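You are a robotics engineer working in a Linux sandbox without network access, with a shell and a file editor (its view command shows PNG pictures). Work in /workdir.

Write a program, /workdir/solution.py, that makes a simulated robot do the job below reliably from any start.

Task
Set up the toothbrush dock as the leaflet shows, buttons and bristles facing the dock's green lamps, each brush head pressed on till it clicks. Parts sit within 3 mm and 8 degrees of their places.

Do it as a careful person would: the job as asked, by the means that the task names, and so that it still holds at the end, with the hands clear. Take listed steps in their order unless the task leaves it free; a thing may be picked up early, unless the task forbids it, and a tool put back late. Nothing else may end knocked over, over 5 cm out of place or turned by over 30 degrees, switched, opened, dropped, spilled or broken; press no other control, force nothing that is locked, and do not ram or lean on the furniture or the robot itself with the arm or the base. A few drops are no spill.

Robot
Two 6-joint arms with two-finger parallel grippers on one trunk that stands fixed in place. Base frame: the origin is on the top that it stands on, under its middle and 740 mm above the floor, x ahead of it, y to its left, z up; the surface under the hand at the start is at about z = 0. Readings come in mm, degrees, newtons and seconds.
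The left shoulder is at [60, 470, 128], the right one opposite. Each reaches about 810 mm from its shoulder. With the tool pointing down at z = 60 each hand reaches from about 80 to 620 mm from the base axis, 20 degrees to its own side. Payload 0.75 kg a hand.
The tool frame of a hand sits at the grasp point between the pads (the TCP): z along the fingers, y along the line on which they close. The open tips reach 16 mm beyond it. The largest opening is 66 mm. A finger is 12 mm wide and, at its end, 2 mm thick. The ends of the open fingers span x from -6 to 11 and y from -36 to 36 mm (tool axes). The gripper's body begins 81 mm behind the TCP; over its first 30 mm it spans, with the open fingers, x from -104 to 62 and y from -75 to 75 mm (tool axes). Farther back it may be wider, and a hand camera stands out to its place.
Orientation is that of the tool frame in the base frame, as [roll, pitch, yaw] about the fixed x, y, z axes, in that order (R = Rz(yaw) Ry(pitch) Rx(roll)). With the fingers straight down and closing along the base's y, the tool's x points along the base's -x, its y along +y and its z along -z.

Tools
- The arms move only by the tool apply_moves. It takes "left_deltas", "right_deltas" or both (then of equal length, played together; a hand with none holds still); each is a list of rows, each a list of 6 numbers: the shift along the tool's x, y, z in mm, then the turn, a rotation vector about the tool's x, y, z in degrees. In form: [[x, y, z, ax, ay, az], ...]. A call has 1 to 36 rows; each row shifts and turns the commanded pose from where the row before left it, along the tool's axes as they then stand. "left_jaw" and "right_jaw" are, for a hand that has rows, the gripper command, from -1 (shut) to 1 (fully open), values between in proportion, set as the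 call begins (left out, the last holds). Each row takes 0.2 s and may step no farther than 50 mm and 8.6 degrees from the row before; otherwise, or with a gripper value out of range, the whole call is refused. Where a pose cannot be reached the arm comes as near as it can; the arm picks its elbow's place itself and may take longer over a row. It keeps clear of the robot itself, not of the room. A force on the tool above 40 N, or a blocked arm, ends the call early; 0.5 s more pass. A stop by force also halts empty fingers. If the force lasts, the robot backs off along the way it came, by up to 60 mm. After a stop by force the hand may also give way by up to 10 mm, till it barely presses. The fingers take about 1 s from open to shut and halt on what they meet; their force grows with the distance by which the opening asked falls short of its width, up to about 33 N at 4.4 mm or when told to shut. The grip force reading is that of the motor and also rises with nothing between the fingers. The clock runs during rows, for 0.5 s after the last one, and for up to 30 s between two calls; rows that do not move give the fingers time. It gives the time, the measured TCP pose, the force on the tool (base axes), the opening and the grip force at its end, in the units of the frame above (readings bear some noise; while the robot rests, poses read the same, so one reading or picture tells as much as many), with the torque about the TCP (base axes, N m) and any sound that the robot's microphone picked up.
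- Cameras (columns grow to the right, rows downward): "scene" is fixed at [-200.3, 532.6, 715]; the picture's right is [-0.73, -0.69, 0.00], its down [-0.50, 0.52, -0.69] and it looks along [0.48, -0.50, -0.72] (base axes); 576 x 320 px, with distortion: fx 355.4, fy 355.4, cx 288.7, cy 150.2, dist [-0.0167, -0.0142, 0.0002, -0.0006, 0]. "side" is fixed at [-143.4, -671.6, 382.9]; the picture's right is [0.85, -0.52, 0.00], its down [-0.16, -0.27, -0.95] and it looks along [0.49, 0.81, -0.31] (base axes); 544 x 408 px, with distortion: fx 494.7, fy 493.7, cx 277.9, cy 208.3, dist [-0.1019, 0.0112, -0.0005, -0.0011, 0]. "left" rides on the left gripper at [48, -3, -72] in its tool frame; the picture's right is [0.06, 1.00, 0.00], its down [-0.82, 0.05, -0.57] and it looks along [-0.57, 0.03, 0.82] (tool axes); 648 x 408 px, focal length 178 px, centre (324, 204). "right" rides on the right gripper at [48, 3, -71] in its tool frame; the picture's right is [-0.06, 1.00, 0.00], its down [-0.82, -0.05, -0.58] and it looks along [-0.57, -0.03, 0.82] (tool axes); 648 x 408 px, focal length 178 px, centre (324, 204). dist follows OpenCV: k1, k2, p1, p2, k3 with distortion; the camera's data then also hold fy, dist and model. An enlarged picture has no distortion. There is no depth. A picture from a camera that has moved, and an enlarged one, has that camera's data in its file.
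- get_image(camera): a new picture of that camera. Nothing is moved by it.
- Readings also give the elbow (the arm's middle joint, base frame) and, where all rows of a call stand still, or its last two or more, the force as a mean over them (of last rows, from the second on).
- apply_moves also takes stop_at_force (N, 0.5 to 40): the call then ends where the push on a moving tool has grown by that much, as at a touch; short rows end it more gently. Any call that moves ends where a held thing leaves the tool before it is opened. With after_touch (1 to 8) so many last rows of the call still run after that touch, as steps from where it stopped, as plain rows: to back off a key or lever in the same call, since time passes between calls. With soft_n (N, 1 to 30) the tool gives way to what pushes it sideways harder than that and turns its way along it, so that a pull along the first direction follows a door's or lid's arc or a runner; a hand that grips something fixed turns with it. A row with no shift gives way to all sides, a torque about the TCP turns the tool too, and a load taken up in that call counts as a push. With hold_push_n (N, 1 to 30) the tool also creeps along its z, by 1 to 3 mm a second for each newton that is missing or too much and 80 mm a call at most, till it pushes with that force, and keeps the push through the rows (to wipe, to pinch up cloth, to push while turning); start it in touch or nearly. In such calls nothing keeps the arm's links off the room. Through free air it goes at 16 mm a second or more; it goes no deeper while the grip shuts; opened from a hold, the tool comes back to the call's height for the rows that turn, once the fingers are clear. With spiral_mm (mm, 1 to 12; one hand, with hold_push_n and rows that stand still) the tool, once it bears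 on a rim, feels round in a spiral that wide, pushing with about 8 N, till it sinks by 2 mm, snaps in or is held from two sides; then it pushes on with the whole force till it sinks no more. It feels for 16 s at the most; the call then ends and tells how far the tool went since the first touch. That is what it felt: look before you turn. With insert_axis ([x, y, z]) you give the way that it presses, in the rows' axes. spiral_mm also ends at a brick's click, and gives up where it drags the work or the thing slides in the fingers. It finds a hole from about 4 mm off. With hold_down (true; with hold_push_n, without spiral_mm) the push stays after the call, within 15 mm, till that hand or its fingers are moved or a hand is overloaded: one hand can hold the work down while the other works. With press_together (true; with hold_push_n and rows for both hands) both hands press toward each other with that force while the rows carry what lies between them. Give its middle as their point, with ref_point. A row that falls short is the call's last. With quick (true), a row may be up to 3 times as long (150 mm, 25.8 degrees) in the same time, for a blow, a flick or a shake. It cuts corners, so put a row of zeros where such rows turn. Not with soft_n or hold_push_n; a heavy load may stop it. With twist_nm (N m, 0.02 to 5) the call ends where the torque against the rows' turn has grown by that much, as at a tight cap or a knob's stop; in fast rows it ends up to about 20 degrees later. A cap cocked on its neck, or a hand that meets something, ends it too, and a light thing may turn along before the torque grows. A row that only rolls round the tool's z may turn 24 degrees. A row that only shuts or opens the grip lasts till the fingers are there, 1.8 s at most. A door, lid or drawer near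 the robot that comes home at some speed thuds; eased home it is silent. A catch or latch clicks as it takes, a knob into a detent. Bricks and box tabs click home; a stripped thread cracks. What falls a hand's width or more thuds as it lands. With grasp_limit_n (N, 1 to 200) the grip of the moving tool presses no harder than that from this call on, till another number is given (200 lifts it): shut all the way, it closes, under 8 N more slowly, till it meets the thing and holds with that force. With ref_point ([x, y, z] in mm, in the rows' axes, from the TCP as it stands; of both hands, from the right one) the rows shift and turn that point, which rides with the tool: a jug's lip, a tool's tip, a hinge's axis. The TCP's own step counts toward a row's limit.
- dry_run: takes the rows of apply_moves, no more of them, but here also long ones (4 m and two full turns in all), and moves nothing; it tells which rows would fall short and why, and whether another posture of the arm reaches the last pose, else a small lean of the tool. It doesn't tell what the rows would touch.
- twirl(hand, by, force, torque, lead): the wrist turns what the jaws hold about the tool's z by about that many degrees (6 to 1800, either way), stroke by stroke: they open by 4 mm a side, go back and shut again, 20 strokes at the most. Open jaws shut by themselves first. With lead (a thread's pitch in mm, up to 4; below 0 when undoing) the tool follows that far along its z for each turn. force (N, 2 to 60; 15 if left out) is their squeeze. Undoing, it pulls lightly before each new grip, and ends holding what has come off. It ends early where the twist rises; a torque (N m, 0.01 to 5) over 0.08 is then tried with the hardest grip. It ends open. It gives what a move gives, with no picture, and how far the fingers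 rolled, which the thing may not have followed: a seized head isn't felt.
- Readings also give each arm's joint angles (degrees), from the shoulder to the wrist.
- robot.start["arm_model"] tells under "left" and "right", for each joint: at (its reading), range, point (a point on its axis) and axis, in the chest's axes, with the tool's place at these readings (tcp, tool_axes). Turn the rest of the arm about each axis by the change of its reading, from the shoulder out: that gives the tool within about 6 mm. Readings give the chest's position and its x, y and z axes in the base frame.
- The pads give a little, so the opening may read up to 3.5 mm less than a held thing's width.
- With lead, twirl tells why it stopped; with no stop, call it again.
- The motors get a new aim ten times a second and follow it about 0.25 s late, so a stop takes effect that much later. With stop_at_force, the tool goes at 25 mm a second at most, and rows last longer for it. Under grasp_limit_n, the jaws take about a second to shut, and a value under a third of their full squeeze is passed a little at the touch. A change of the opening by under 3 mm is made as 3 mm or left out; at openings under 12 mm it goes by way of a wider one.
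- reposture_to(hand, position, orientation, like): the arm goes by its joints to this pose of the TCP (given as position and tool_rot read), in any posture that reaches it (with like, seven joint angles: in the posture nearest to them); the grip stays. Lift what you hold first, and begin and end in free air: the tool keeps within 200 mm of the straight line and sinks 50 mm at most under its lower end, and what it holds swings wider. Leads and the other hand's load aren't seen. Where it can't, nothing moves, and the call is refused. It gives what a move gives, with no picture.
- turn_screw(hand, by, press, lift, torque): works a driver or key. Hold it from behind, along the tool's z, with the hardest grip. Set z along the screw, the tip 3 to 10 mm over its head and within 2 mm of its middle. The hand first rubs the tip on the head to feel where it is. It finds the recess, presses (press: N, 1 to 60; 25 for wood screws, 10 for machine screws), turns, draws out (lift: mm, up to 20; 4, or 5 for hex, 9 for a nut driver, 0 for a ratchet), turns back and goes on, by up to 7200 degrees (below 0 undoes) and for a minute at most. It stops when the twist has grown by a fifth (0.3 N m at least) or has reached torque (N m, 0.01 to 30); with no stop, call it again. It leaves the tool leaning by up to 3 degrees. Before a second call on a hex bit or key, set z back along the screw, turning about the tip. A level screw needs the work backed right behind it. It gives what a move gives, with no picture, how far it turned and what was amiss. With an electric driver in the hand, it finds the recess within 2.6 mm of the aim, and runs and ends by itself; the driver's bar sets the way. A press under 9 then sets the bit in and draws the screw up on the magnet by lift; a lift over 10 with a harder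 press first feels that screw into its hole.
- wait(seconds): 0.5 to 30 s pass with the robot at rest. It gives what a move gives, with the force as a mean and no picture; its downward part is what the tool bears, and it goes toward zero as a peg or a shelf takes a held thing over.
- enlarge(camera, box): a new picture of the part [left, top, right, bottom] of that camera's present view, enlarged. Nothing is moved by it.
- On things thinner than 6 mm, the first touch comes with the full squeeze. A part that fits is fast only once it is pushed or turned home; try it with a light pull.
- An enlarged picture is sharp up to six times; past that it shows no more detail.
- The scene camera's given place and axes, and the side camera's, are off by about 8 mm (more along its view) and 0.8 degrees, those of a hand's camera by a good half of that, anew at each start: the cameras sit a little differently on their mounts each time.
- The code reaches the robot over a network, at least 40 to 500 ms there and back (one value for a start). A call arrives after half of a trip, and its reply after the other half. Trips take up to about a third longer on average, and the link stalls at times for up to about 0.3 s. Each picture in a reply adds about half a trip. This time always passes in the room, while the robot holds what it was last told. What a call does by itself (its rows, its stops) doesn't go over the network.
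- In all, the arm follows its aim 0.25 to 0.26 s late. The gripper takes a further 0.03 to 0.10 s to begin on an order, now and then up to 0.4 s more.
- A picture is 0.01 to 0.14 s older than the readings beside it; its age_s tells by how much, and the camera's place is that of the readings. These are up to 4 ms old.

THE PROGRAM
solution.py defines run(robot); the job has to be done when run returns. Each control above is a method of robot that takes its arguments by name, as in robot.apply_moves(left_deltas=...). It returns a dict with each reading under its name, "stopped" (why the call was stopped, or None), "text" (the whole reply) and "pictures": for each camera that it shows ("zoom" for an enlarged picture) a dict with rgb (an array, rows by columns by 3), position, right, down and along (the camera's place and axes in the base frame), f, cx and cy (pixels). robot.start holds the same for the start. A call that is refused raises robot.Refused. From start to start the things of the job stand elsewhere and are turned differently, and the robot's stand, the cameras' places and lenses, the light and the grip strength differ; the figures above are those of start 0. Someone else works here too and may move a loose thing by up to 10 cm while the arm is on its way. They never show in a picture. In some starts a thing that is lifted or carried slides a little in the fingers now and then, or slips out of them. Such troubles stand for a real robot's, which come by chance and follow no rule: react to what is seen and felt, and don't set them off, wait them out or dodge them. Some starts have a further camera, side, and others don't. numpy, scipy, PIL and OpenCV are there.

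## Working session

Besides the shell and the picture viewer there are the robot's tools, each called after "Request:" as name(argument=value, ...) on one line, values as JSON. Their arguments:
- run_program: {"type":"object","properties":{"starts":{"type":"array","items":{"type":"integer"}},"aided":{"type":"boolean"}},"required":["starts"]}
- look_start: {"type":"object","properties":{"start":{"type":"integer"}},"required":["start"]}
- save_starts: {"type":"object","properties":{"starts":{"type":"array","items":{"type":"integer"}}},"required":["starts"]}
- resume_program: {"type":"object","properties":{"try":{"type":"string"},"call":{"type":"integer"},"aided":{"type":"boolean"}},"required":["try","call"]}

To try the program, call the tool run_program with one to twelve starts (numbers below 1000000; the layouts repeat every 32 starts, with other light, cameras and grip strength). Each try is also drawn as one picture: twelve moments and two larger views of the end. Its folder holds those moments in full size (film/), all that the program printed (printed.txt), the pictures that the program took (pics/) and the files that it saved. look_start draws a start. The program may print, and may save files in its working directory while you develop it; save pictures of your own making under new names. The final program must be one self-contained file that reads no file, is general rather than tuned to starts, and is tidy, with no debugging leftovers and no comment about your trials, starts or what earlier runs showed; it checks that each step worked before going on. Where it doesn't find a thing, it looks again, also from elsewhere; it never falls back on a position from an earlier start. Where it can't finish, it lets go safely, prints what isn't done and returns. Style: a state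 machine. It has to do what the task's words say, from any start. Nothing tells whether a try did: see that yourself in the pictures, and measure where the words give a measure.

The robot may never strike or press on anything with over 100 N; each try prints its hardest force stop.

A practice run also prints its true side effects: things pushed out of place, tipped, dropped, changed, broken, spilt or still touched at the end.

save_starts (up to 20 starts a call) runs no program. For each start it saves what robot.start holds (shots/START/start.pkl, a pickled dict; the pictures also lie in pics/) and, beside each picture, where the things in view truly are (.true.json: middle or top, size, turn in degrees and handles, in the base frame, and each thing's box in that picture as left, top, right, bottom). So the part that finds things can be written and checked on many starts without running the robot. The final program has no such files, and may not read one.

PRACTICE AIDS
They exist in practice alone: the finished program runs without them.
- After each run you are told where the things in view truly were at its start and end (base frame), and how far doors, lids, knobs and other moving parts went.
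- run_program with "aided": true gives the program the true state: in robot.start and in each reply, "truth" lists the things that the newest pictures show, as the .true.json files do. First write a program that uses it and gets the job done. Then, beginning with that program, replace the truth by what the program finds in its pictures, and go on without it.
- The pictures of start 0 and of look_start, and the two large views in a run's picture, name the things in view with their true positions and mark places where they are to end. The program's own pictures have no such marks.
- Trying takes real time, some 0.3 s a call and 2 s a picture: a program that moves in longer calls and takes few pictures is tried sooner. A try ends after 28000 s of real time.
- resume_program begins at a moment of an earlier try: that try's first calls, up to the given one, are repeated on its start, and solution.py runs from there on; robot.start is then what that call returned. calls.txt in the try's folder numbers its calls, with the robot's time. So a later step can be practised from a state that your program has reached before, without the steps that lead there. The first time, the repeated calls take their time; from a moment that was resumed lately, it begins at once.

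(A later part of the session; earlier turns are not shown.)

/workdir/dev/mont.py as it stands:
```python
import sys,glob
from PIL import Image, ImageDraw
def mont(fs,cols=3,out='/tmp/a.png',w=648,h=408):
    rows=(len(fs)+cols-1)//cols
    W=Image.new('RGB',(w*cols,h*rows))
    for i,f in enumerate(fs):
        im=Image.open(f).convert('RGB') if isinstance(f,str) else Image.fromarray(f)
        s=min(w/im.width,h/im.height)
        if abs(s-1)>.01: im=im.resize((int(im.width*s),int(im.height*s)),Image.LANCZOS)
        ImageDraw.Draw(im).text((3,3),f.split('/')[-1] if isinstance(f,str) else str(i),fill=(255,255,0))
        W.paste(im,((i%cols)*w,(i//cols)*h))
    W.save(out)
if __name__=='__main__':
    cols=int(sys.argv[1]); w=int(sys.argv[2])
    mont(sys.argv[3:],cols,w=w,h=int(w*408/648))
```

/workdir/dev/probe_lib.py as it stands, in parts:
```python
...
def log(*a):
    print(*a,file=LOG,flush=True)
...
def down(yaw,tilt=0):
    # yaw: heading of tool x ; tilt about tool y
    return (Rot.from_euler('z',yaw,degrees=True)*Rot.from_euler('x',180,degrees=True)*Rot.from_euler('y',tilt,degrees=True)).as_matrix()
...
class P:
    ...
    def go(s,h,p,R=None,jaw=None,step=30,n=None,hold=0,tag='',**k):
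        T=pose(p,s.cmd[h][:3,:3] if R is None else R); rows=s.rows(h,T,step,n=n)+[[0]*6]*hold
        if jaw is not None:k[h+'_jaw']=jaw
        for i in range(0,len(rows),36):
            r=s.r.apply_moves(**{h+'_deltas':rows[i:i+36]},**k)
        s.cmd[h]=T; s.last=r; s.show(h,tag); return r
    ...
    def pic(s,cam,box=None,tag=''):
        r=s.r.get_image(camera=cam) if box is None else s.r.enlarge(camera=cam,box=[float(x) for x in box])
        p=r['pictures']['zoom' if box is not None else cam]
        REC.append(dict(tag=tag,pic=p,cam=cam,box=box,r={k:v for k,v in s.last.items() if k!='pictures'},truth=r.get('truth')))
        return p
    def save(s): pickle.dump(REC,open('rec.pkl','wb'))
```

View /tmp/a.png

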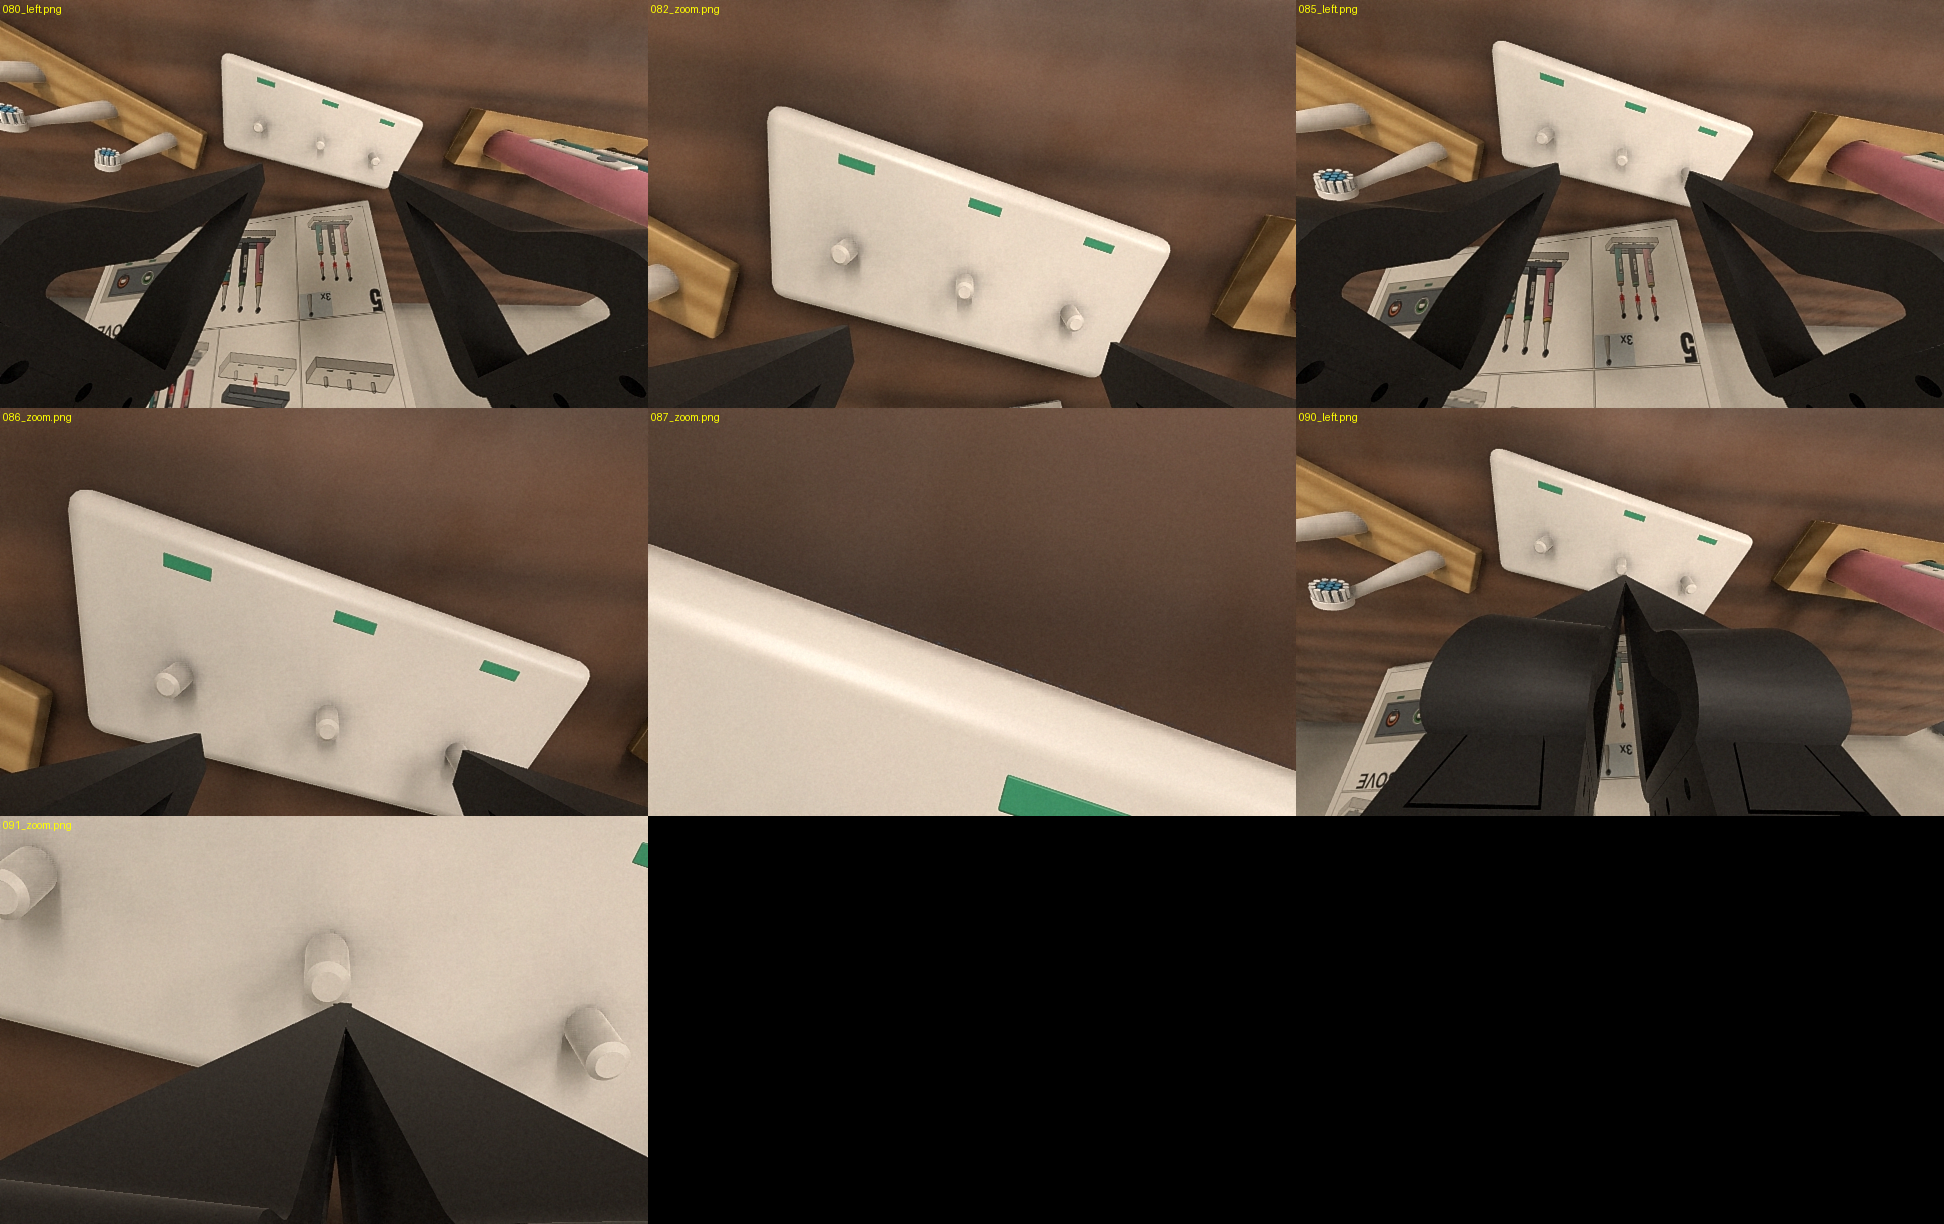

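```bash
cd /workdir/dev; cat >> probe_lib.py <<'E'
def aim(z,xhint):
    z=np.array(z,float);z/=np.linalg.norm(z); x=np.array(xhint,float);x-=z*(x@z);x/=np.linalg.norm(x)
    return np.column_stack([x,np.cross(z,x),z])
def proj(p,X):
    d=np.atleast_2d(X)-p['position']; z=d@p['along']
    return np.column_stack([p['cx']+p['f']*(d@p['right'])/z,p['cy']+p['f']*(d@p['down'])/z])
def zoom(s,cam,X,mag,tag=''):
    p=s.pic(cam,tag=tag); u,v=proj(p,X)[0]; H,W=p['rgb'].shape[:2]
    for m in np.atleast_1d(mag):
        w,h=W/m,H/m; a=np.clip(u-w/2,0,W-w); b=np.clip(v-h/2,0,H-h)
        s.pic(cam,[a,b,a+w,b+h],tag)
E
cat > e2.py <<'E'
def run(robot):
    p=P(robot)
    p.go('left',[300,400,330])
    p.go('right',[280,-45,260])
    p.go('right',[230,-100,200],aim([0,0,-1],[-1,0,0]))
    # tool x turned to the far side
    p.go('right',[200,-200,200],down(-60)); 
    p.go('right',[200,-200,200],down(50)); 
    p.go('right',[225,-200,130],aim([.6,.6,-.5],[0,0,1]))
    p.go('right',[235,-170,60],aim([.6,.6,-.3],[0,0,1]))
    zoom(p,'right',[309,-103,50],[2,4],'head')
    p.go('right',[225,-200,160],aim([.6,.6,-.5],[0,0,1]))
    p.go('right',[250,100,160],aim([.3,1,-.3],[0,0,1]))
    p.go('right',[270,170,110],aim([.3,1,-.1],[0,0,1]))
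    zoom(p,'right',[293,256,100],[1.7],'handle')
    zoom(p,'right',[293,256,160],[4],'handle')
    zoom(p,'right',[293,256,30],[4],'handle')
    p.go('left',[293,256,260],down(180))
    zoom(p,'left',[293,256,160],[3],'handle top')
    p.go('left',[293,256,125],jaw=0.6)
    zoom(p,'left',[293,256,100],[2],'handle pre')
    r=p.go('left',[293,256,125],jaw=-1,hold=6,tag='grip'); log(r['left_grip_force'])
    p.go('left',[293,256,200],step=10)
    zoom(p,'left',[293,256,100],[2],'handle held')
    zoom(p,'right',[293,256,100],[2],'handle held')
    p.go('left',[293,256,330],step=20)
    p.go('left',[293,256,330],aim([0,-.7,-1],[-1,0,0]))
    zoom(p,'right',[293,256-69,330-98],[3,6],'handle under')
    p.go('left',[293,256,330],down(180))
    p.go('left',[293,256,150])
    p.go('left',[293,256,120],step=5,stop_at_force=8,tag='put')
    p.go('left',p.cmd['left'][:3,3],jaw=0.6,hold=5)
    p.go('left',[293,256,300])
    p.go('right',[250,60,160],aim([.3,1,-.3],[0,0,1]))
    p.go('right',[250,-10,60],aim([.3,1,-.5],[0,0,1]))
    zoom(p,'right',[295,64,30],[3,6],'dock')
    p.go('right',[250,-60,200],aim([.3,1,-.5],[0,0,1]))
    p.go('right',[250,-160,200],down(60))
    p.go('right',[212,-292,200],down(-90))
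    p.go('right',[212,-292,45],down(-90))
    zoom(p,'right',[212,-292,5],[4],'ring')
    p.go('right',[212,-292,200],down(-90))
    p.go('right',[282,-151,200],down(-210+360))
    p.go('right',[282,-151,120],jaw=0.2)
    zoom(p,'right',[282,-151,70],[4],'head')
    p.go('right',[282,-151,62])
    zoom(p,'right',[282,-151,50],[3],'head')
    r=p.go('right',[282,-151,62],jaw=-1,hold=6,tag='grip'); log(r['right_grip_force'])
    p.go('right',[282,-151,130],step=8)
    zoom(p,'right',[282,-151,110],[3],'head held')
    p.go('right',[230,-60,200],aim([0,1,-.1],[0,0,-1]))
    p.go('left',[200,200,300],down(-90))
    p.go('left',[230,90,170],aim([0,-1,0],[0,0,1]))
    zoom(p,'left',[230,-10,195],[3,6],'head under')
    p.go('left',[200,200,300],down(-90))
    p.go('left',[89,240,200],down(-123))
    p.go('left',[89,240,70])
    zoom(p,'left',[89,240,8],[2,5],'tray')
    p.save()
E
cat probe_lib.py e2.py > ../solution.py
```

```text
(no output)
```

Request:
run_program(starts=[0], aided=true)

```text
start 0: the program ran to its end; ended at 104 s after 76 calls; force stops 1, the hardest at 60 N; side effects: none; picture: runs/006_start0/film.png
truly, at the start (base frame, mm): toothbrush dock middle [295.0, 64.0, 21.0], turned -103.0 degrees; drip tray middle [89.0, 240.0, 8.0], turned 147.0 degrees; pink toothbrush handle middle [293.0, 256.0, 93.0], turned -81.0 degrees; yellow name ring middle [64.0, -146.0, 5.0], turned 52.0 degrees; black toothbrush handle middle [305.0, 386.0, 93.0], turned -117.0 degrees; green name ring middle [212.0, -292.0, 5.0], turned 86.0 degrees; teal toothbrush handle middle [299.0, 321.0, 93.0], turned -87.0 degrees; orange name ring middle [105.0, -25.0, 5.0], turned -150.0 degrees; brush head middle [309.0, -103.0, 50.0], turned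 -120.0 degrees; brush head middle [282.0, -151.0, 50.0], turned -120.0 degrees; brush head middle [255.0, -199.0, 50.0], turned -120.0 degrees; leaflet middle [530.0, -45.0, 133.0], turned -76.0 degrees; peg board middle [284.0, -152.0, 14.0], turned -120.0 degrees; handle block middle [299.0, 321.0, 12.0], turned -95.0 degrees
truly, at the end (base frame, mm): toothbrush dock middle [295.0, 64.0, 21.0], turned -103.0 degrees; drip tray middle [89.0, 240.0, 8.0], turned 147.0 degrees; pink toothbrush handle middle [290.0, 258.0, 93.0], turned -80.0 degrees; yellow name ring middle [64.0, -146.0, 5.0], turned 52.0 degrees; black toothbrush handle middle [304.0, 386.0, 93.0], turned -118.0 degrees; green name ring middle [212.0, -292.0, 5.0], turned 86.0 degrees; teal toothbrush handle middle [298.0, 322.0, 93.0], turned -88.0 degrees; orange name ring middle [105.0, -25.0, 5.0], turned -150.0 degrees; brush head middle [307.0, -102.0, 50.0], turned -124.0 degrees; brush head middle [276.0, -148.0, 50.0], turned -124.0 degrees; brush head middle [246.0, -194.0, 50.0], turned -126.0 degrees; handle block middle [298.0, 322.0, 12.0], turned -96.0 degrees; peg board middle [278.0, -149.0, 14.0], turned -123.0 degrees; leaflet middle [530.0, -45.0, 133.0], turned -76.0 degrees
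```

```bash
cd /workdir; d=$(ls -d runs/* | tail -1); cut -c1-200 $d/log.txt | sed 's/  */ /g' | grep -E "grip|put|^[0-9]|[a-z]{4}.*[a-z]{4}"; ls $d/pics/*zoom.png | wc -l;  python3 dev/mont.py 3 648 $(ls $d/pics/*zoom.png | head -12)
```

```text
 r t 17.6 cmd [ 235. -170. 60.] err [-0.2 0. 11.3] [ 0.56 -1.25 0.49] F [1.1, 1.7, 4.9] q [76.0, 5.1, 0.0, 158.6, -145.2, 58.1, -10.3] w 66.0 stopped in row 3 (right hand): the force on the tool 
grip l t 34.8 cmd [293. 256. 125.] err [ 3.8 -0.2 0.9] [ 0.1 -0.3 0. ] F [-1.3, 0.5, 4.7] q [42.4, -4.0, 0.0, 114.7, -0.3, 69.2, 42.4] w 24.9 
33.3
put l t 48.8 cmd [293. 256. 120.] err [ 1.9 -0.2 24.1] [ 0.2 -0.4 -0.1] F [-0.6, 0.8, -1.9] q [42.6, -5.5, 0.0, 112.6, -0.4, 72.7, 42.5] w 24.9 stopped in row 4 (left hand): the force on the tool chan
grip r t 79.9 cmd [ 282. -151. 62.] err [ 10.5 173.5 116.4] [ 44.88 -47.67 45.12] F [-0.3, -1.0, 1.2] q [62.9, 8.9, 0.0, 110.6, -59.5, -5.9, 104.8] w 0.0 
25.9
21
```

View /tmp/a.png

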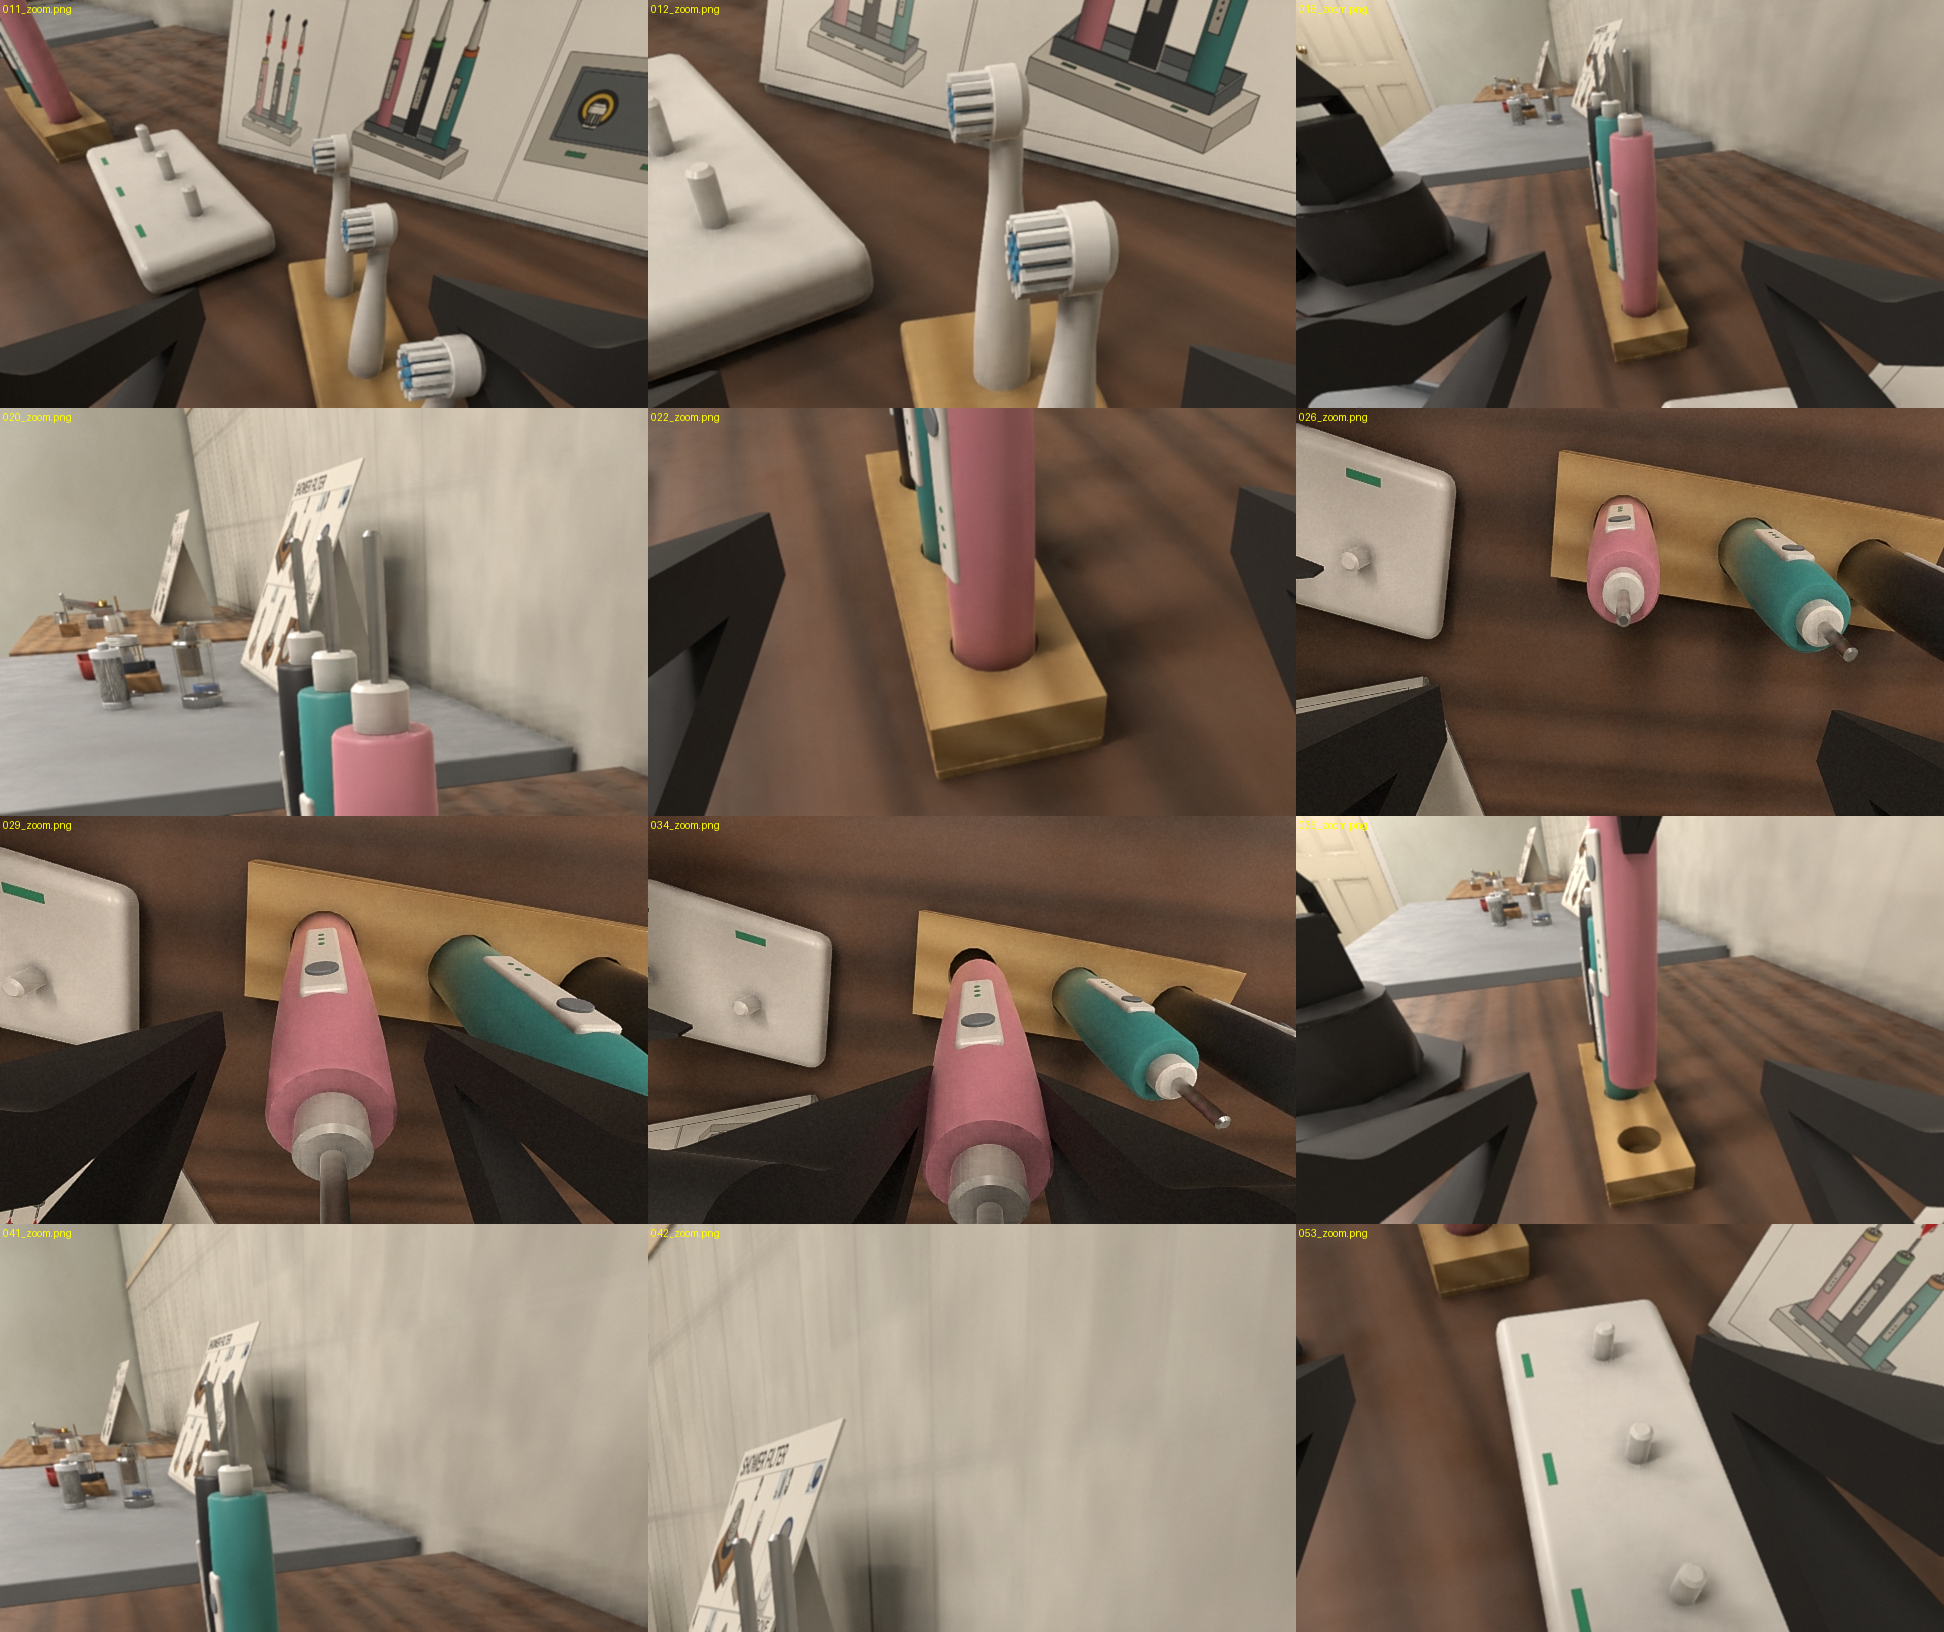

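```bash
cd /workdir; d=$(ls -d runs/* | tail -1); cut -c1-200 $d/log.txt | sed 's/  */ /g' | tail -22 | head -9;  python3 dev/mont.py 3 648 $(ls $d/pics/*zoom.png | tail -9 | sed -n '1,2p;8,9p') $d/film/04*.png $d/film/05*.png
```

```text
put l t 48.8 cmd [293. 256. 120.] err [ 1.9 -0.2 24.1] [ 0.2 -0.4 -0.1] F [-0.6, 0.8, -1.9] q [42.6, -5.5, 0.0, 112.6, -0.4, 72.7, 42.5] w 24.9 stopped in row 4 (left hand): the force on the tool chan
 l t 51.1 cmd [293. 256. 120.] err [ 2. -0.3 24.2] [ 0.2 -0.4 -0.1] F [-0.4, 0.4, -0.5] q [42.6, -5.5, 0.0, 112.6, -0.4, 72.7, 42.5] w 52.8 
 l t 53.1 cmd [293. 256. 300.] err [ 0.8 0.1 23.2] [ 0.3 -0.2 0. ] F [-2.6, 1.6, -2.0] q [42.7, -5.4, 0.0, 77.8, -0.3, 107.7, 42.5] w 52.8 
 r t 54.9 cmd [250. 60. 160.] err [-12.6 -23.8 9. ] [-1.16 0.52 -4.02] F [0.8, 2.3, -1.4] q [71.5, 9.8, 0.0, 118.4, -174.2, 21.0, -4.7] w 66.0 
 r t 56.2 cmd [250. -10. 60.] err [-14.9 16.1 70. ] [ 3.97 -0.49 -5.39] F [-1.4, 3.6, -0.3] q [70.7, 9.5, 0.0, 125.1, -174.3, 23.0, -3.5] w 66.0 
 r t 59.3 cmd [250. -60. 200.] err [-25.7 5.1 61.2] [ 3.37 -1.55 -4.51] F [0.0, 0.8, -1.7] q [68.3, -15.5, 0.0, 124.4, -173.4, -2.9, -7.2] w 66.0 
 r t 60.4 cmd [ 250. -160. 200.] err [-25.3 93.8 60.1] [ 56.11 -26.51 6.86] F [0.3, 0.5, -1.8] q [67.4, -16.8, 0.0, 122.0, -175.5, -12.9, -4.1] w 66.0 
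 r t 65.5 cmd [ 212. -292. 200.] err [ 20.9 158.6 -43.8] [ 57.12 -27.45 7. ] F [1.2, 0.4, 1.2] q [58.0, -17.6, 0.0, 145.9, -39.3, -14.5, 4.1] w 66.0 
 r t 67.5 cmd [ 212. -292. 45.] err [ 71.7 282.6 35.9] [ 56.52 -26.92 6.65] F [-1.5, -1.4, 0.9] q [62.0, 15.9, 0.0, 123.3, -14.7, -22.2, -18.4] w 66.0 
```

View /tmp/a.png

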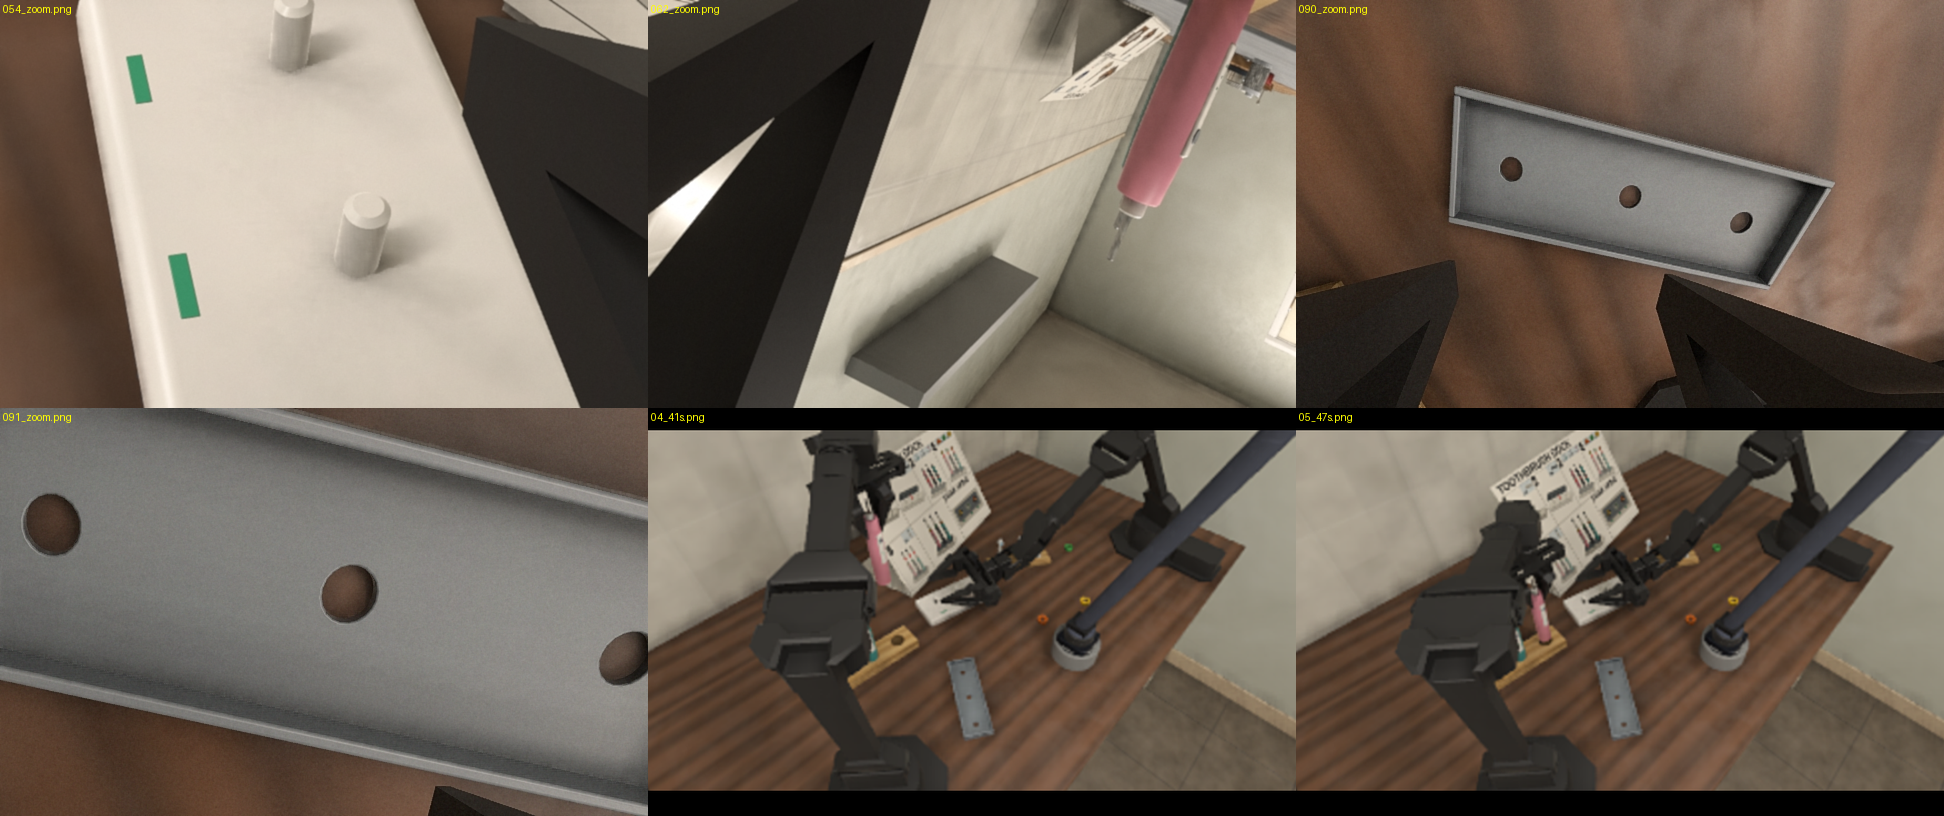

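```bash
cd /workdir/dev; cat > m1_kin.py <<'E'
import numpy as np
import cv2
from scipy.optimize import least_squares
from scipy.spatial.transform import Rotation

# ---------------------------------------------------------------- poses

EYE = np.eye(4)
UP = np.array([0.0, 0.0, 1.0])


def unit(v):
    v = np.asarray(v, float)
    return v / np.maximum(np.linalg.norm(v, axis=-1, keepdims=True), 1e-12)


def wrap(angle):
    return (angle + 180.0) % 360.0 - 180.0


def rot(vec):
    """Rotation matrix of a rotation vector in degrees."""
    return cv2.Rodrigues(np.radians(np.asarray(vec, float)))[0]


def rotvec(R):
    return Rotation.from_matrix(R[:3, :3]).as_rotvec(degrees=True)


def pose(p=(0, 0, 0), R=None):
    T = np.eye(4)
    T[:3, 3] = p
    if R is not None:
        T[:3, :3] = R
    return T


def upright(x, y, z, yaw):
    return pose((x, y, z), rot((0, 0, yaw)))


def inv(T):
    return pose(-T[:3, :3].T @ T[:3, 3], T[:3, :3].T)


def carry(T, points):
    return np.asarray(points, float) @ T[:3, :3].T + T[:3, 3]


def shifted(T, d):
    return pose(T[:3, 3] + d, T[:3, :3])


def step_of(v):
    """Pose of a shift (mm) and a rotation vector (degrees)."""
    return pose(v[:3], rot(v[3:6]))


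def six(T):
    return np.r_[T[:3, 3], rotvec(T)]


def yaw_of(T):
    return np.degrees(np.arctan2(T[1, 0] - T[0, 1], T[0, 0] + T[1, 1]))


def lean_of(T):
    return np.degrees(np.arccos(np.clip(T[2, 2], -1, 1)))


def tool_down(heading, tilt=0.0):
    """Fingers down, camera side towards `heading`; a positive tilt swings the fingers to the camera side."""
    return rot((0, 0, heading)) @ rot((180, 0, 0)) @ rot((0, tilt, 0))


# ---------------------------------------------------------------- arm kinematics

SHOULDER = {"left": np.array([60.0, 470.0, 128.0]), "right": np.array([60.0, -470.0, 128.0])}
JOINT_SIGN = {"left": np.array([-1, 1, 1, -1, 1, -1]), "right": np.ones(6)}
UPPER_ARM, ELBOW_OFFSET, FOREARM, HAND = 300.0, 59.55, 300.0, 199.7
Q_LOW = np.array([-150.0, -80.0, 8.0, -120.0, 14.0, -170.0])
Q_HIGH = np.array([150.0, 67.0, 165.0, 120.0, 122.0, 170.0])


def chain(side, q):
    """Tool pose, and a point on each joint's axis and the axis, for joint angles in degrees."""
    R, p = np.eye(3), SHOULDER[side]
    points, axes = [], []
    links = ((0, 0, 0), (ELBOW_OFFSET, 0, UPPER_ARM), (0, 0, FOREARM), (0, 0, 0), (0, 0, 0), (0, 0, HAND))
    for angle, k, link in zip(np.radians(q), (2, 1, 1, 2, 1, 2), links):
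        c, s = np.cos(angle), np.sin(angle)
        points.append(p)
        axes.append(R[:, k])
        R = R @ (np.array([[c, -s, 0], [s, c, 0], [0, 0, 1]]) if k == 2 else np.array([[c, 0, s], [0, 1, 0], [-s, 0, c]]))
        p = p + R @ link
    return pose(p, R), np.array(points), np.array(axes)


def fk(side, q):
    return chain(side, q)[0]


def jacobian(side, q, point=None):
    """Shift (mm) and turn (degrees) of a point on the tool, in base axes, per degree of each joint."""
    T, points, axes = chain(side, q)
    point = T[:3, 3] if point is None else point
    return np.vstack([np.radians(np.cross(axes, point - points)).T, axes.T])


def ik(side, T):
    """Joint angles with the elbow up and the wrist bent down; None beyond the arm's length."""
    w = T[:3, 3] - HAND * T[:3, 2] - SHOULDER[side]
    upper, span = np.hypot(UPPER_ARM, ELBOW_OFFSET), np.linalg.norm(w)
    if not 60 < span < upper + FOREARM - 0.01:
        return None
    slope = np.arctan2(np.hypot(w[0], w[1]), w[2])
    first = slope - np.arccos((upper ** 2 + span ** 2 - FOREARM ** 2) / (2 * upper * span))
    second = slope + np.arccos((FOREARM ** 2 + span ** 2 - upper ** 2) / (2 * FOREARM * span))
    turn, lift = np.arctan2(w[1], w[0]), first - np.arctan2(ELBOW_OFFSET, UPPER_ARM)
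    M = (rot((0, 0, np.degrees(turn))) @ rot((0, np.degrees(second), 0))).T @ T[:3, :3]
    return np.degrees([turn, lift, second - lift, np.arctan2(M[1, 2], M[0, 2]),
                       np.arccos(np.clip(M[2, 2], -1, 1)), np.arctan2(M[2, 1], -M[2, 0])])


def joint_room(q):
    """Degrees left to the nearest working limit of a joint."""
    return -1.0 if q is None else float(min((q - Q_LOW).min(), (Q_HIGH - q).min()))

E
cat > t1.py <<'E'
import pickle,glob
from m1_kin import *
np.set_printoptions(precision=2,suppress=True,linewidth=200)
R=pickle.load(open('../runs/005_start0/rec.pkl','rb'))+pickle.load(open('../runs/006_start0/rec.pkl','rb'))
E=[];A=[];B=[]
for e in R:
    if 'h' not in e: continue
    h=e['h'];r=e['r'];q=np.delete(r[h+'_joint angles'],2)*JOINT_SIGN[h]
    T=pose(r[h+'_position'],Rotation.from_euler('xyz',r[h+'_tool_rot'],degrees=True).as_matrix())
    E.append(six(inv(fk(h,q))@T))
    if e['tag'].startswith('ax'):
        qm=ik(h,T);qc=ik(h,e['cmd']);J=jacobian(h,qm)
        tau=J[:3].T@np.array(r[h+'_force'])*np.degrees(1)/1000+J[3:].T@np.array(r[h+'_moment'])
        A.append(qc-qm);B.append(tau)
E=np.array(E);print(E.mean(0),E.std(0))
A=np.array(A);B=np.array(B)
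for j in range(6): print(j,A[:,j].min().round(2),A[:,j].max().round(2),np.polyfit(A[:,j],B[:,j],1),np.corrcoef(A[:,j],B[:,j])[0,1].round(2))
E
python3 t1.py
cat > probe2.py <<'E'

import pickle, time, os
np.set_printoptions(precision=2,suppress=True,linewidth=200)
LOG=open('log.txt','w')
def log(*a): print(*a,file=LOG,flush=True)
REC=[]
def read(r,h): return pose(r[h+'_position'],Rotation.from_euler('xyz',r[h+'_tool_rot'],degrees=True).as_matrix())
def proj(p,X):
    d=np.atleast_2d(X)-p['position']; z=d@p['along']
    return np.column_stack([p['cx']+p['f']*(d@p['right'])/z,p['cy']+p['f']*(d@p['down'])/z])
class P:
    def __init__(s,robot):
        s.r=robot; s.last=robot.start; s.cmd={h:ik(h,read(robot.start,h)) for h in('left','right')}
    def goq(s,h,q,jaw=None,hold=0,tag='',step=30,**k):
        q0=s.cmd[h]; n=1
        while True:
            Ts=[fk(h,q0+(q-q0)*i/n) for i in range(n+1)]
            rows=np.array([six(inv(a)@b) for a,b in zip(Ts,Ts[1:])])
            if np.linalg.norm(rows[:,:3],axis=1).max()<step and np.linalg.norm(rows[:,3:],axis=1).max()<8.3: break
            n+=1+n//5
        rows=rows.tolist()+[[0]*6]*hold
        if jaw is not None:k[h+'_jaw']=jaw
        for i in range(0,len(rows),36): r=s.r.apply_moves(**{h+'_deltas':rows[i:i+36]},**k)
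        s.last=r; s.cmd[h]=np.array(q); qm=ik(h,read(r,h))
        if r['stopped']: s.cmd[h]=qm
        log(tag,h[0],r['t'],'q',q,'err',qm-q,'F',r[h+'_force'],r[h+'_gripper_width'],r['stopped'] or '')
        REC.append(dict(tag=tag,h=h,q=np.array(q),r={k:v for k,v in r.items() if k!='pictures'}))
        return r
    def go(s,h,p,R,**k):
        q=ik(h,pose(p,R)); assert joint_room(q)>0,(p,q)
        return s.goq(h,q,**k)
    def pic(s,cam,box=None,tag=''):
        r=s.r.get_image(camera=cam) if box is None else s.r.enlarge(camera=cam,box=[float(x) for x in box])
        p=r['pictures']['zoom' if box is not None else cam]
        REC.append(dict(tag=tag,pic=p,cam=cam,box=box,cmd=dict(s.cmd),r={k:v for k,v in s.last.items() if k!='pictures'},truth=r.get('truth')))
        return p
    def zoom(s,h,X,pad=14,tag=''):
        p0=s.r.start['pictures'][h]
        if h in s.cmd:
            C=read(s.last,h)@inv(read(s.r.start,h))
            p=dict(p0,position=carry(C,p0['position']),**{k:C[:3,:3]@p0[k] for k in('right','down','along')})
        else: p=p0
        H,W=p0['rgb'].shape[:2]
        uv=proj(p,X); lo=uv.min(0)-pad; hi=uv.max(0)+pad; c=(lo+hi)/2
        w=min(W,max(hi[0]-lo[0],(hi[1]-lo[1])*W/H,W/6)); hh=w*H/W
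        a=np.clip(c[0]-w/2,0,W-w); b=np.clip(c[1]-hh/2,0,H-hh)
        return s.pic(h,[a,b,a+w,b+hh],tag)
    def save(s): pickle.dump(dict(rec=REC,start=s.r.start),open('rec.pkl','wb'))
def thing(r,name): 
    t=[t for t in r['truth'] if name in t['name']][0]; return upright(t['centre'][0],t['centre'][1],0,t['yaw'])
def corners(sx,sy,z0,z1): return np.array([[a*sx/2,b*sy/2,z] for a in(-1,1) for b in(-1,1) for z in(z0,z1)])
E
cat > e3.py <<'E'
def run(robot):
    p=P(robot); rng=np.random.default_rng(1)
    D=thing(robot.start,'dock'); DC=carry(D,corners(200,85,0,30))
    for h in('left','right'):
        T=read(p.last,h); p.go(h,[*T[:2,3],320],T[:3,:3])
    park={h:ik(h,pose([250,s*450,320],tool_down(180))) for h,s in(('left',1),('right',-1))}
    for h in park: p.goq(h,park[h])
    for h in park:
        for jaw in (1,0,-1):
            p.goq(h,park[h],jaw=jaw,hold=6); p.pic(h,tag='finger'); p.pic(h,[216,120,432,256],tag='finger')
        p.goq(h,park[h],jaw=1,hold=2)
        qs=[]
        while len(qs)<30:
            pos=np.array([rng.uniform(120,340),np.sign(SHOULDER[h][1])*rng.uniform(-150,350),rng.uniform(290,380) if rng.random()<.5 else 230])
            if pos[2]<290 and (np.hypot(*(pos[:2]-D[:2,3]))>130 or pos[0]>300): continue
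            if np.hypot(*pos[:2])<200: continue
            T=pose(pos,tool_down(rng.uniform(-180,180),rng.uniform(-30,30))@rot((rng.uniform(-20,20),0,0)))
            q=ik(h,T)
            if joint_room(q)<3: continue
            X=carry(inv(T),DC)-[48,0,-72]; z=X@[-.57,0,.82]; u=X[:,1]/z; v=X@[-.82,0,-.57]/z
            if z.min()<50 or abs(u).max()>1.3 or v.max()>-.25 or v.min()<-1.05: continue
            qs.append(q)
        qs.sort(key=lambda q:q[5])
        for q in qs:
            p.goq(h,q,hold=1); p.zoom(h,DC,pad=22,tag='dock')
        p.goq(h,park[h])
    p.save()
E
cat m1_kin.py probe2.py e3.py > ../solution.py
```

```text
[-0.    0.   -0.    0.   -0.04 -0.02] [0.25 0.22 0.25 0.05 0.05 0.06]
0 -0.06 0.47 [-0.35  0.1 ] -0.23
1 -1.41 0.14 [0.2  0.14] 0.33
2 -0.6 0.73 [-1.81  0.16] -0.93
3 -0.58 -0.41 [-0.46 -0.22] -0.15
4 -0.47 0.17 [2.05 0.45] 0.76
5 -0.24 0.38 [-0.01  0.  ] -0.08
```

Request:
run_program(starts=[19,6,15], aided=true)

```text
start 19: the program ran to its end; ended at 215 s after 146 calls; force stops 0; side effects: none; picture: runs/007_start19/film.png
truly, at the start (base frame, mm): toothbrush dock middle [227.0, 47.0, 21.0], turned 29.0 degrees; drip tray middle [200.0, 257.0, 8.0], turned 102.0 degrees; pink toothbrush handle middle [464.0, 85.0, 93.0], turned -76.0 degrees; yellow name ring middle [453.0, -149.0, 5.0], turned 100.0 degrees; black toothbrush handle middle [464.0, 215.0, 93.0], turned -112.0 degrees; green name ring middle [299.0, -277.0, 5.0], turned -163.0 degrees; teal toothbrush handle middle [464.0, 150.0, 93.0], turned -82.0 degrees; orange name ring middle [413.0, 6.0, 5.0], turned -112.0 degrees; brush head middle [509.0, -215.0, 50.0], turned -96.0 degrees; brush head middle [503.0, -269.0, 50.0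], turned -96.0 degrees; brush head middle [497.0, -324.0, 50.0], turned -96.0 degrees; peg board middle [505.0, -270.0, 14.0], turned -96.0 degrees; handle block middle [464.0, 150.0, 12.0], turned -90.0 degrees; leaflet middle [676.0, -20.0, 133.0], turned -89.0 degrees
truly, at the end (base frame, mm): toothbrush dock middle [227.0, 47.0, 21.0], turned 29.0 degrees; drip tray middle [200.0, 257.0, 8.0], turned 102.0 degrees; pink toothbrush handle middle [464.0, 85.0, 93.0], turned -76.0 degrees; yellow name ring middle [453.0, -149.0, 5.0], turned 100.0 degrees; black toothbrush handle middle [464.0, 215.0, 93.0], turned -112.0 degrees; green name ring middle [299.0, -277.0, 5.0], turned -163.0 degrees; teal toothbrush handle middle [464.0, 150.0, 93.0], turned -82.0 degrees; orange name ring middle [413.0, 6.0, 5.0], turned -112.0 degrees; brush head middle [509.0, -215.0, 50.0], turned -96.0 degrees; brush head middle [503.0, -269.0, 50.0], turned -96.0 degrees; brush head middle [497.0, -324.0, 50.0], turned -96.0 degrees; peg board middle [505.0, -270.0, 14.0], turned -96.0 degrees

start 6: the program ran to its end; ended at 190 s after 146 calls; force stops 0; side effects: none; picture: runs/007_start6/film.png
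truly, at the start (base frame, mm): toothbrush dock middle [256.0, 3.0, 21.0], turned 16.0 degrees; drip tray middle [249.0, 272.0, 8.0], turned -95.0 degrees; pink toothbrush handle middle [512.0, 92.0, 93.0], turned -65.0 degrees; yellow name ring middle [159.0, -168.0, 5.0], turned -117.0 degrees; black toothbrush handle middle [487.0, 220.0, 93.0], turned -101.0 degrees; green name ring middle [177.0, -230.0, 5.0], turned 160.0 degrees; teal toothbrush handle middle [500.0, 156.0, 93.0], turned -71.0 degrees; orange name ring middle [283.0, -123.0, 5.0], turned 34.0 degrees; brush head middle [433.0, -105.0, 50.0], turned -59.0 degrees; brush head middle [461.0, -152.0, 50.0], turned -59.0 degrees; brush head middle [489.0, -199.0, 50.0], turned -59.0 degrees; peg board middle [463.0, -151.0, 14.0], turned -59.0 degrees; handle block middle [500.0, 156.0, 12.0], turned -79.0 degrees; leaflet middle [675.0, 14.0, 133.0], turned -92.0 degrees
truly, at the end (base frame, mm): toothbrush dock middle [256.0, 3.0, 21.0], turned 16.0 degrees; drip tray middle [249.0, 272.0, 8.0], turned -95.0 degrees; pink toothbrush handle middle [512.0, 92.0, 93.0], turned -65.0 degrees; yellow name ring middle [159.0, -168.0, 5.0], turned -117.0 degrees; black toothbrush handle middle [487.0, 220.0, 93.0], turned -101.0 degrees; green name ring middle [177.0, -230.0, 5.0], turned 160.0 degrees; teal toothbrush handle middle [500.0, 156.0, 93.0], turned -71.0 degrees; orange name ring middle [283.0, -123.0, 5.0], turned 34.0 degrees; brush head middle [433.0, -105.0, 50.0], turned -59.0 degrees; brush head middle [461.0, -152.0, 50.0], turned -59.0 degrees; brush head middle [489.0, -199.0, 50.0], turned -59.0 degrees

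start 15: the program crashed; ended at 1 s after 1 calls; force stops 0; side effects: none; picture: runs/007_start15/film.png
truly, at the start (base frame, mm): toothbrush dock middle [186.0, 90.0, 21.0], turned 13.0 degrees; drip tray middle [397.0, 287.0, 8.0], turned 82.0 degrees; pink toothbrush handle middle [486.0, 104.0, 93.0], turned -86.0 degrees; yellow name ring middle [181.0, -218.0, 5.0], turned -108.0 degrees; black toothbrush handle middle [508.0, 232.0, 93.0], turned -122.0 degrees; green name ring middle [403.0, -230.0, 5.0], turned 80.0 degrees; teal toothbrush handle middle [497.0, 168.0, 93.0], turned -92.0 degrees; orange name ring middle [425.0, -6.0, 5.0], turned -107.0 degrees; brush head middle [287.0, -119.0, 50.0], turned -83.0 degrees; brush head middle [294.0, -174.0, 50.0], turned -83.0 degrees; brush head middle [301.0, -228.0, 50.0], turned -83.0 degrees; peg board middle [296.0, -174.0, 14.0], turned -83.0 degrees; handle block middle [497.0, 168.0, 12.0], turned -100.0 degrees; leaflet middle [672.0, -70.0, 133.0], turned -88.0 degrees
truly, at the end (base frame, mm): toothbrush dock middle [186.0, 90.0, 21.0], turned 13.0 degrees; drip tray middle [397.0, 287.0, 8.0], turned 82.0 degrees; pink toothbrush handle middle [486.0, 104.0, 93.0], turned -86.0 degrees; yellow name ring middle [181.0, -218.0, 5.0], turned -108.0 degrees; black toothbrush handle middle [508.0, 232.0, 93.0], turned -122.0 degrees; green name ring middle [403.0, -230.0, 5.0], turned 80.0 degrees; teal toothbrush handle middle [497.0, 168.0, 93.0], turned -92.0 degrees; orange name ring middle [425.0, -6.0, 5.0], turned -107.0 degrees; brush head middle [287.0, -119.0, 50.0], turned -83.0 degrees; brush head middle [294.0, -174.0, 50.0], turned -83.0 degrees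; brush head middle [301.0, -228.0, 50.0], turned -83.0 degrees; peg board middle [296.0, -174.0, 14.0], turned -83.0 degrees; handle block middle [497.0, 168.0, 12.0], turned -100.0 degrees; leaflet middle [672.0, -70.0, 133.0], turned -88.0 degrees
Traceback (most recent call last):
  File "solution.py", line 184, in run
    T=read(p.last,h); p.go(h,[*T[:2,3],320],T[:3,:3])
                      ~~~~^^^^^^^^^^^^^^^^^^^^^^^^^^^
  File "solution.py", line 158, in go
    q=ik(h,pose(p,R)); assert joint_room(q)>0,(p,q)
                              ^^^^^^^^^^^^^^^
AssertionError: ([np.float64(284.0), np.float64(-50.6), 320], None)
```

```bash
cd /workdir/dev; cat > t2.py <<'E'
import pickle,glob,numpy as np
from mont import mont
ims=[]
for s in (19,6):
    R=pickle.load(open(f'../runs/007_start{s}/rec.pkl','rb'))['rec']
    f=[e['pic']['rgb'] for e in R if e['tag']=='finger']; d=[e['pic']['rgb'] for e in R if e['tag']=='dock']
    ims+= (f[1:6:2] if s==19 else [f[6],f[8],f[10]])+[d[3],d[20],d[45]]
mont(ims,3)
E
python3 t2.py
```

```text
(no output)
```

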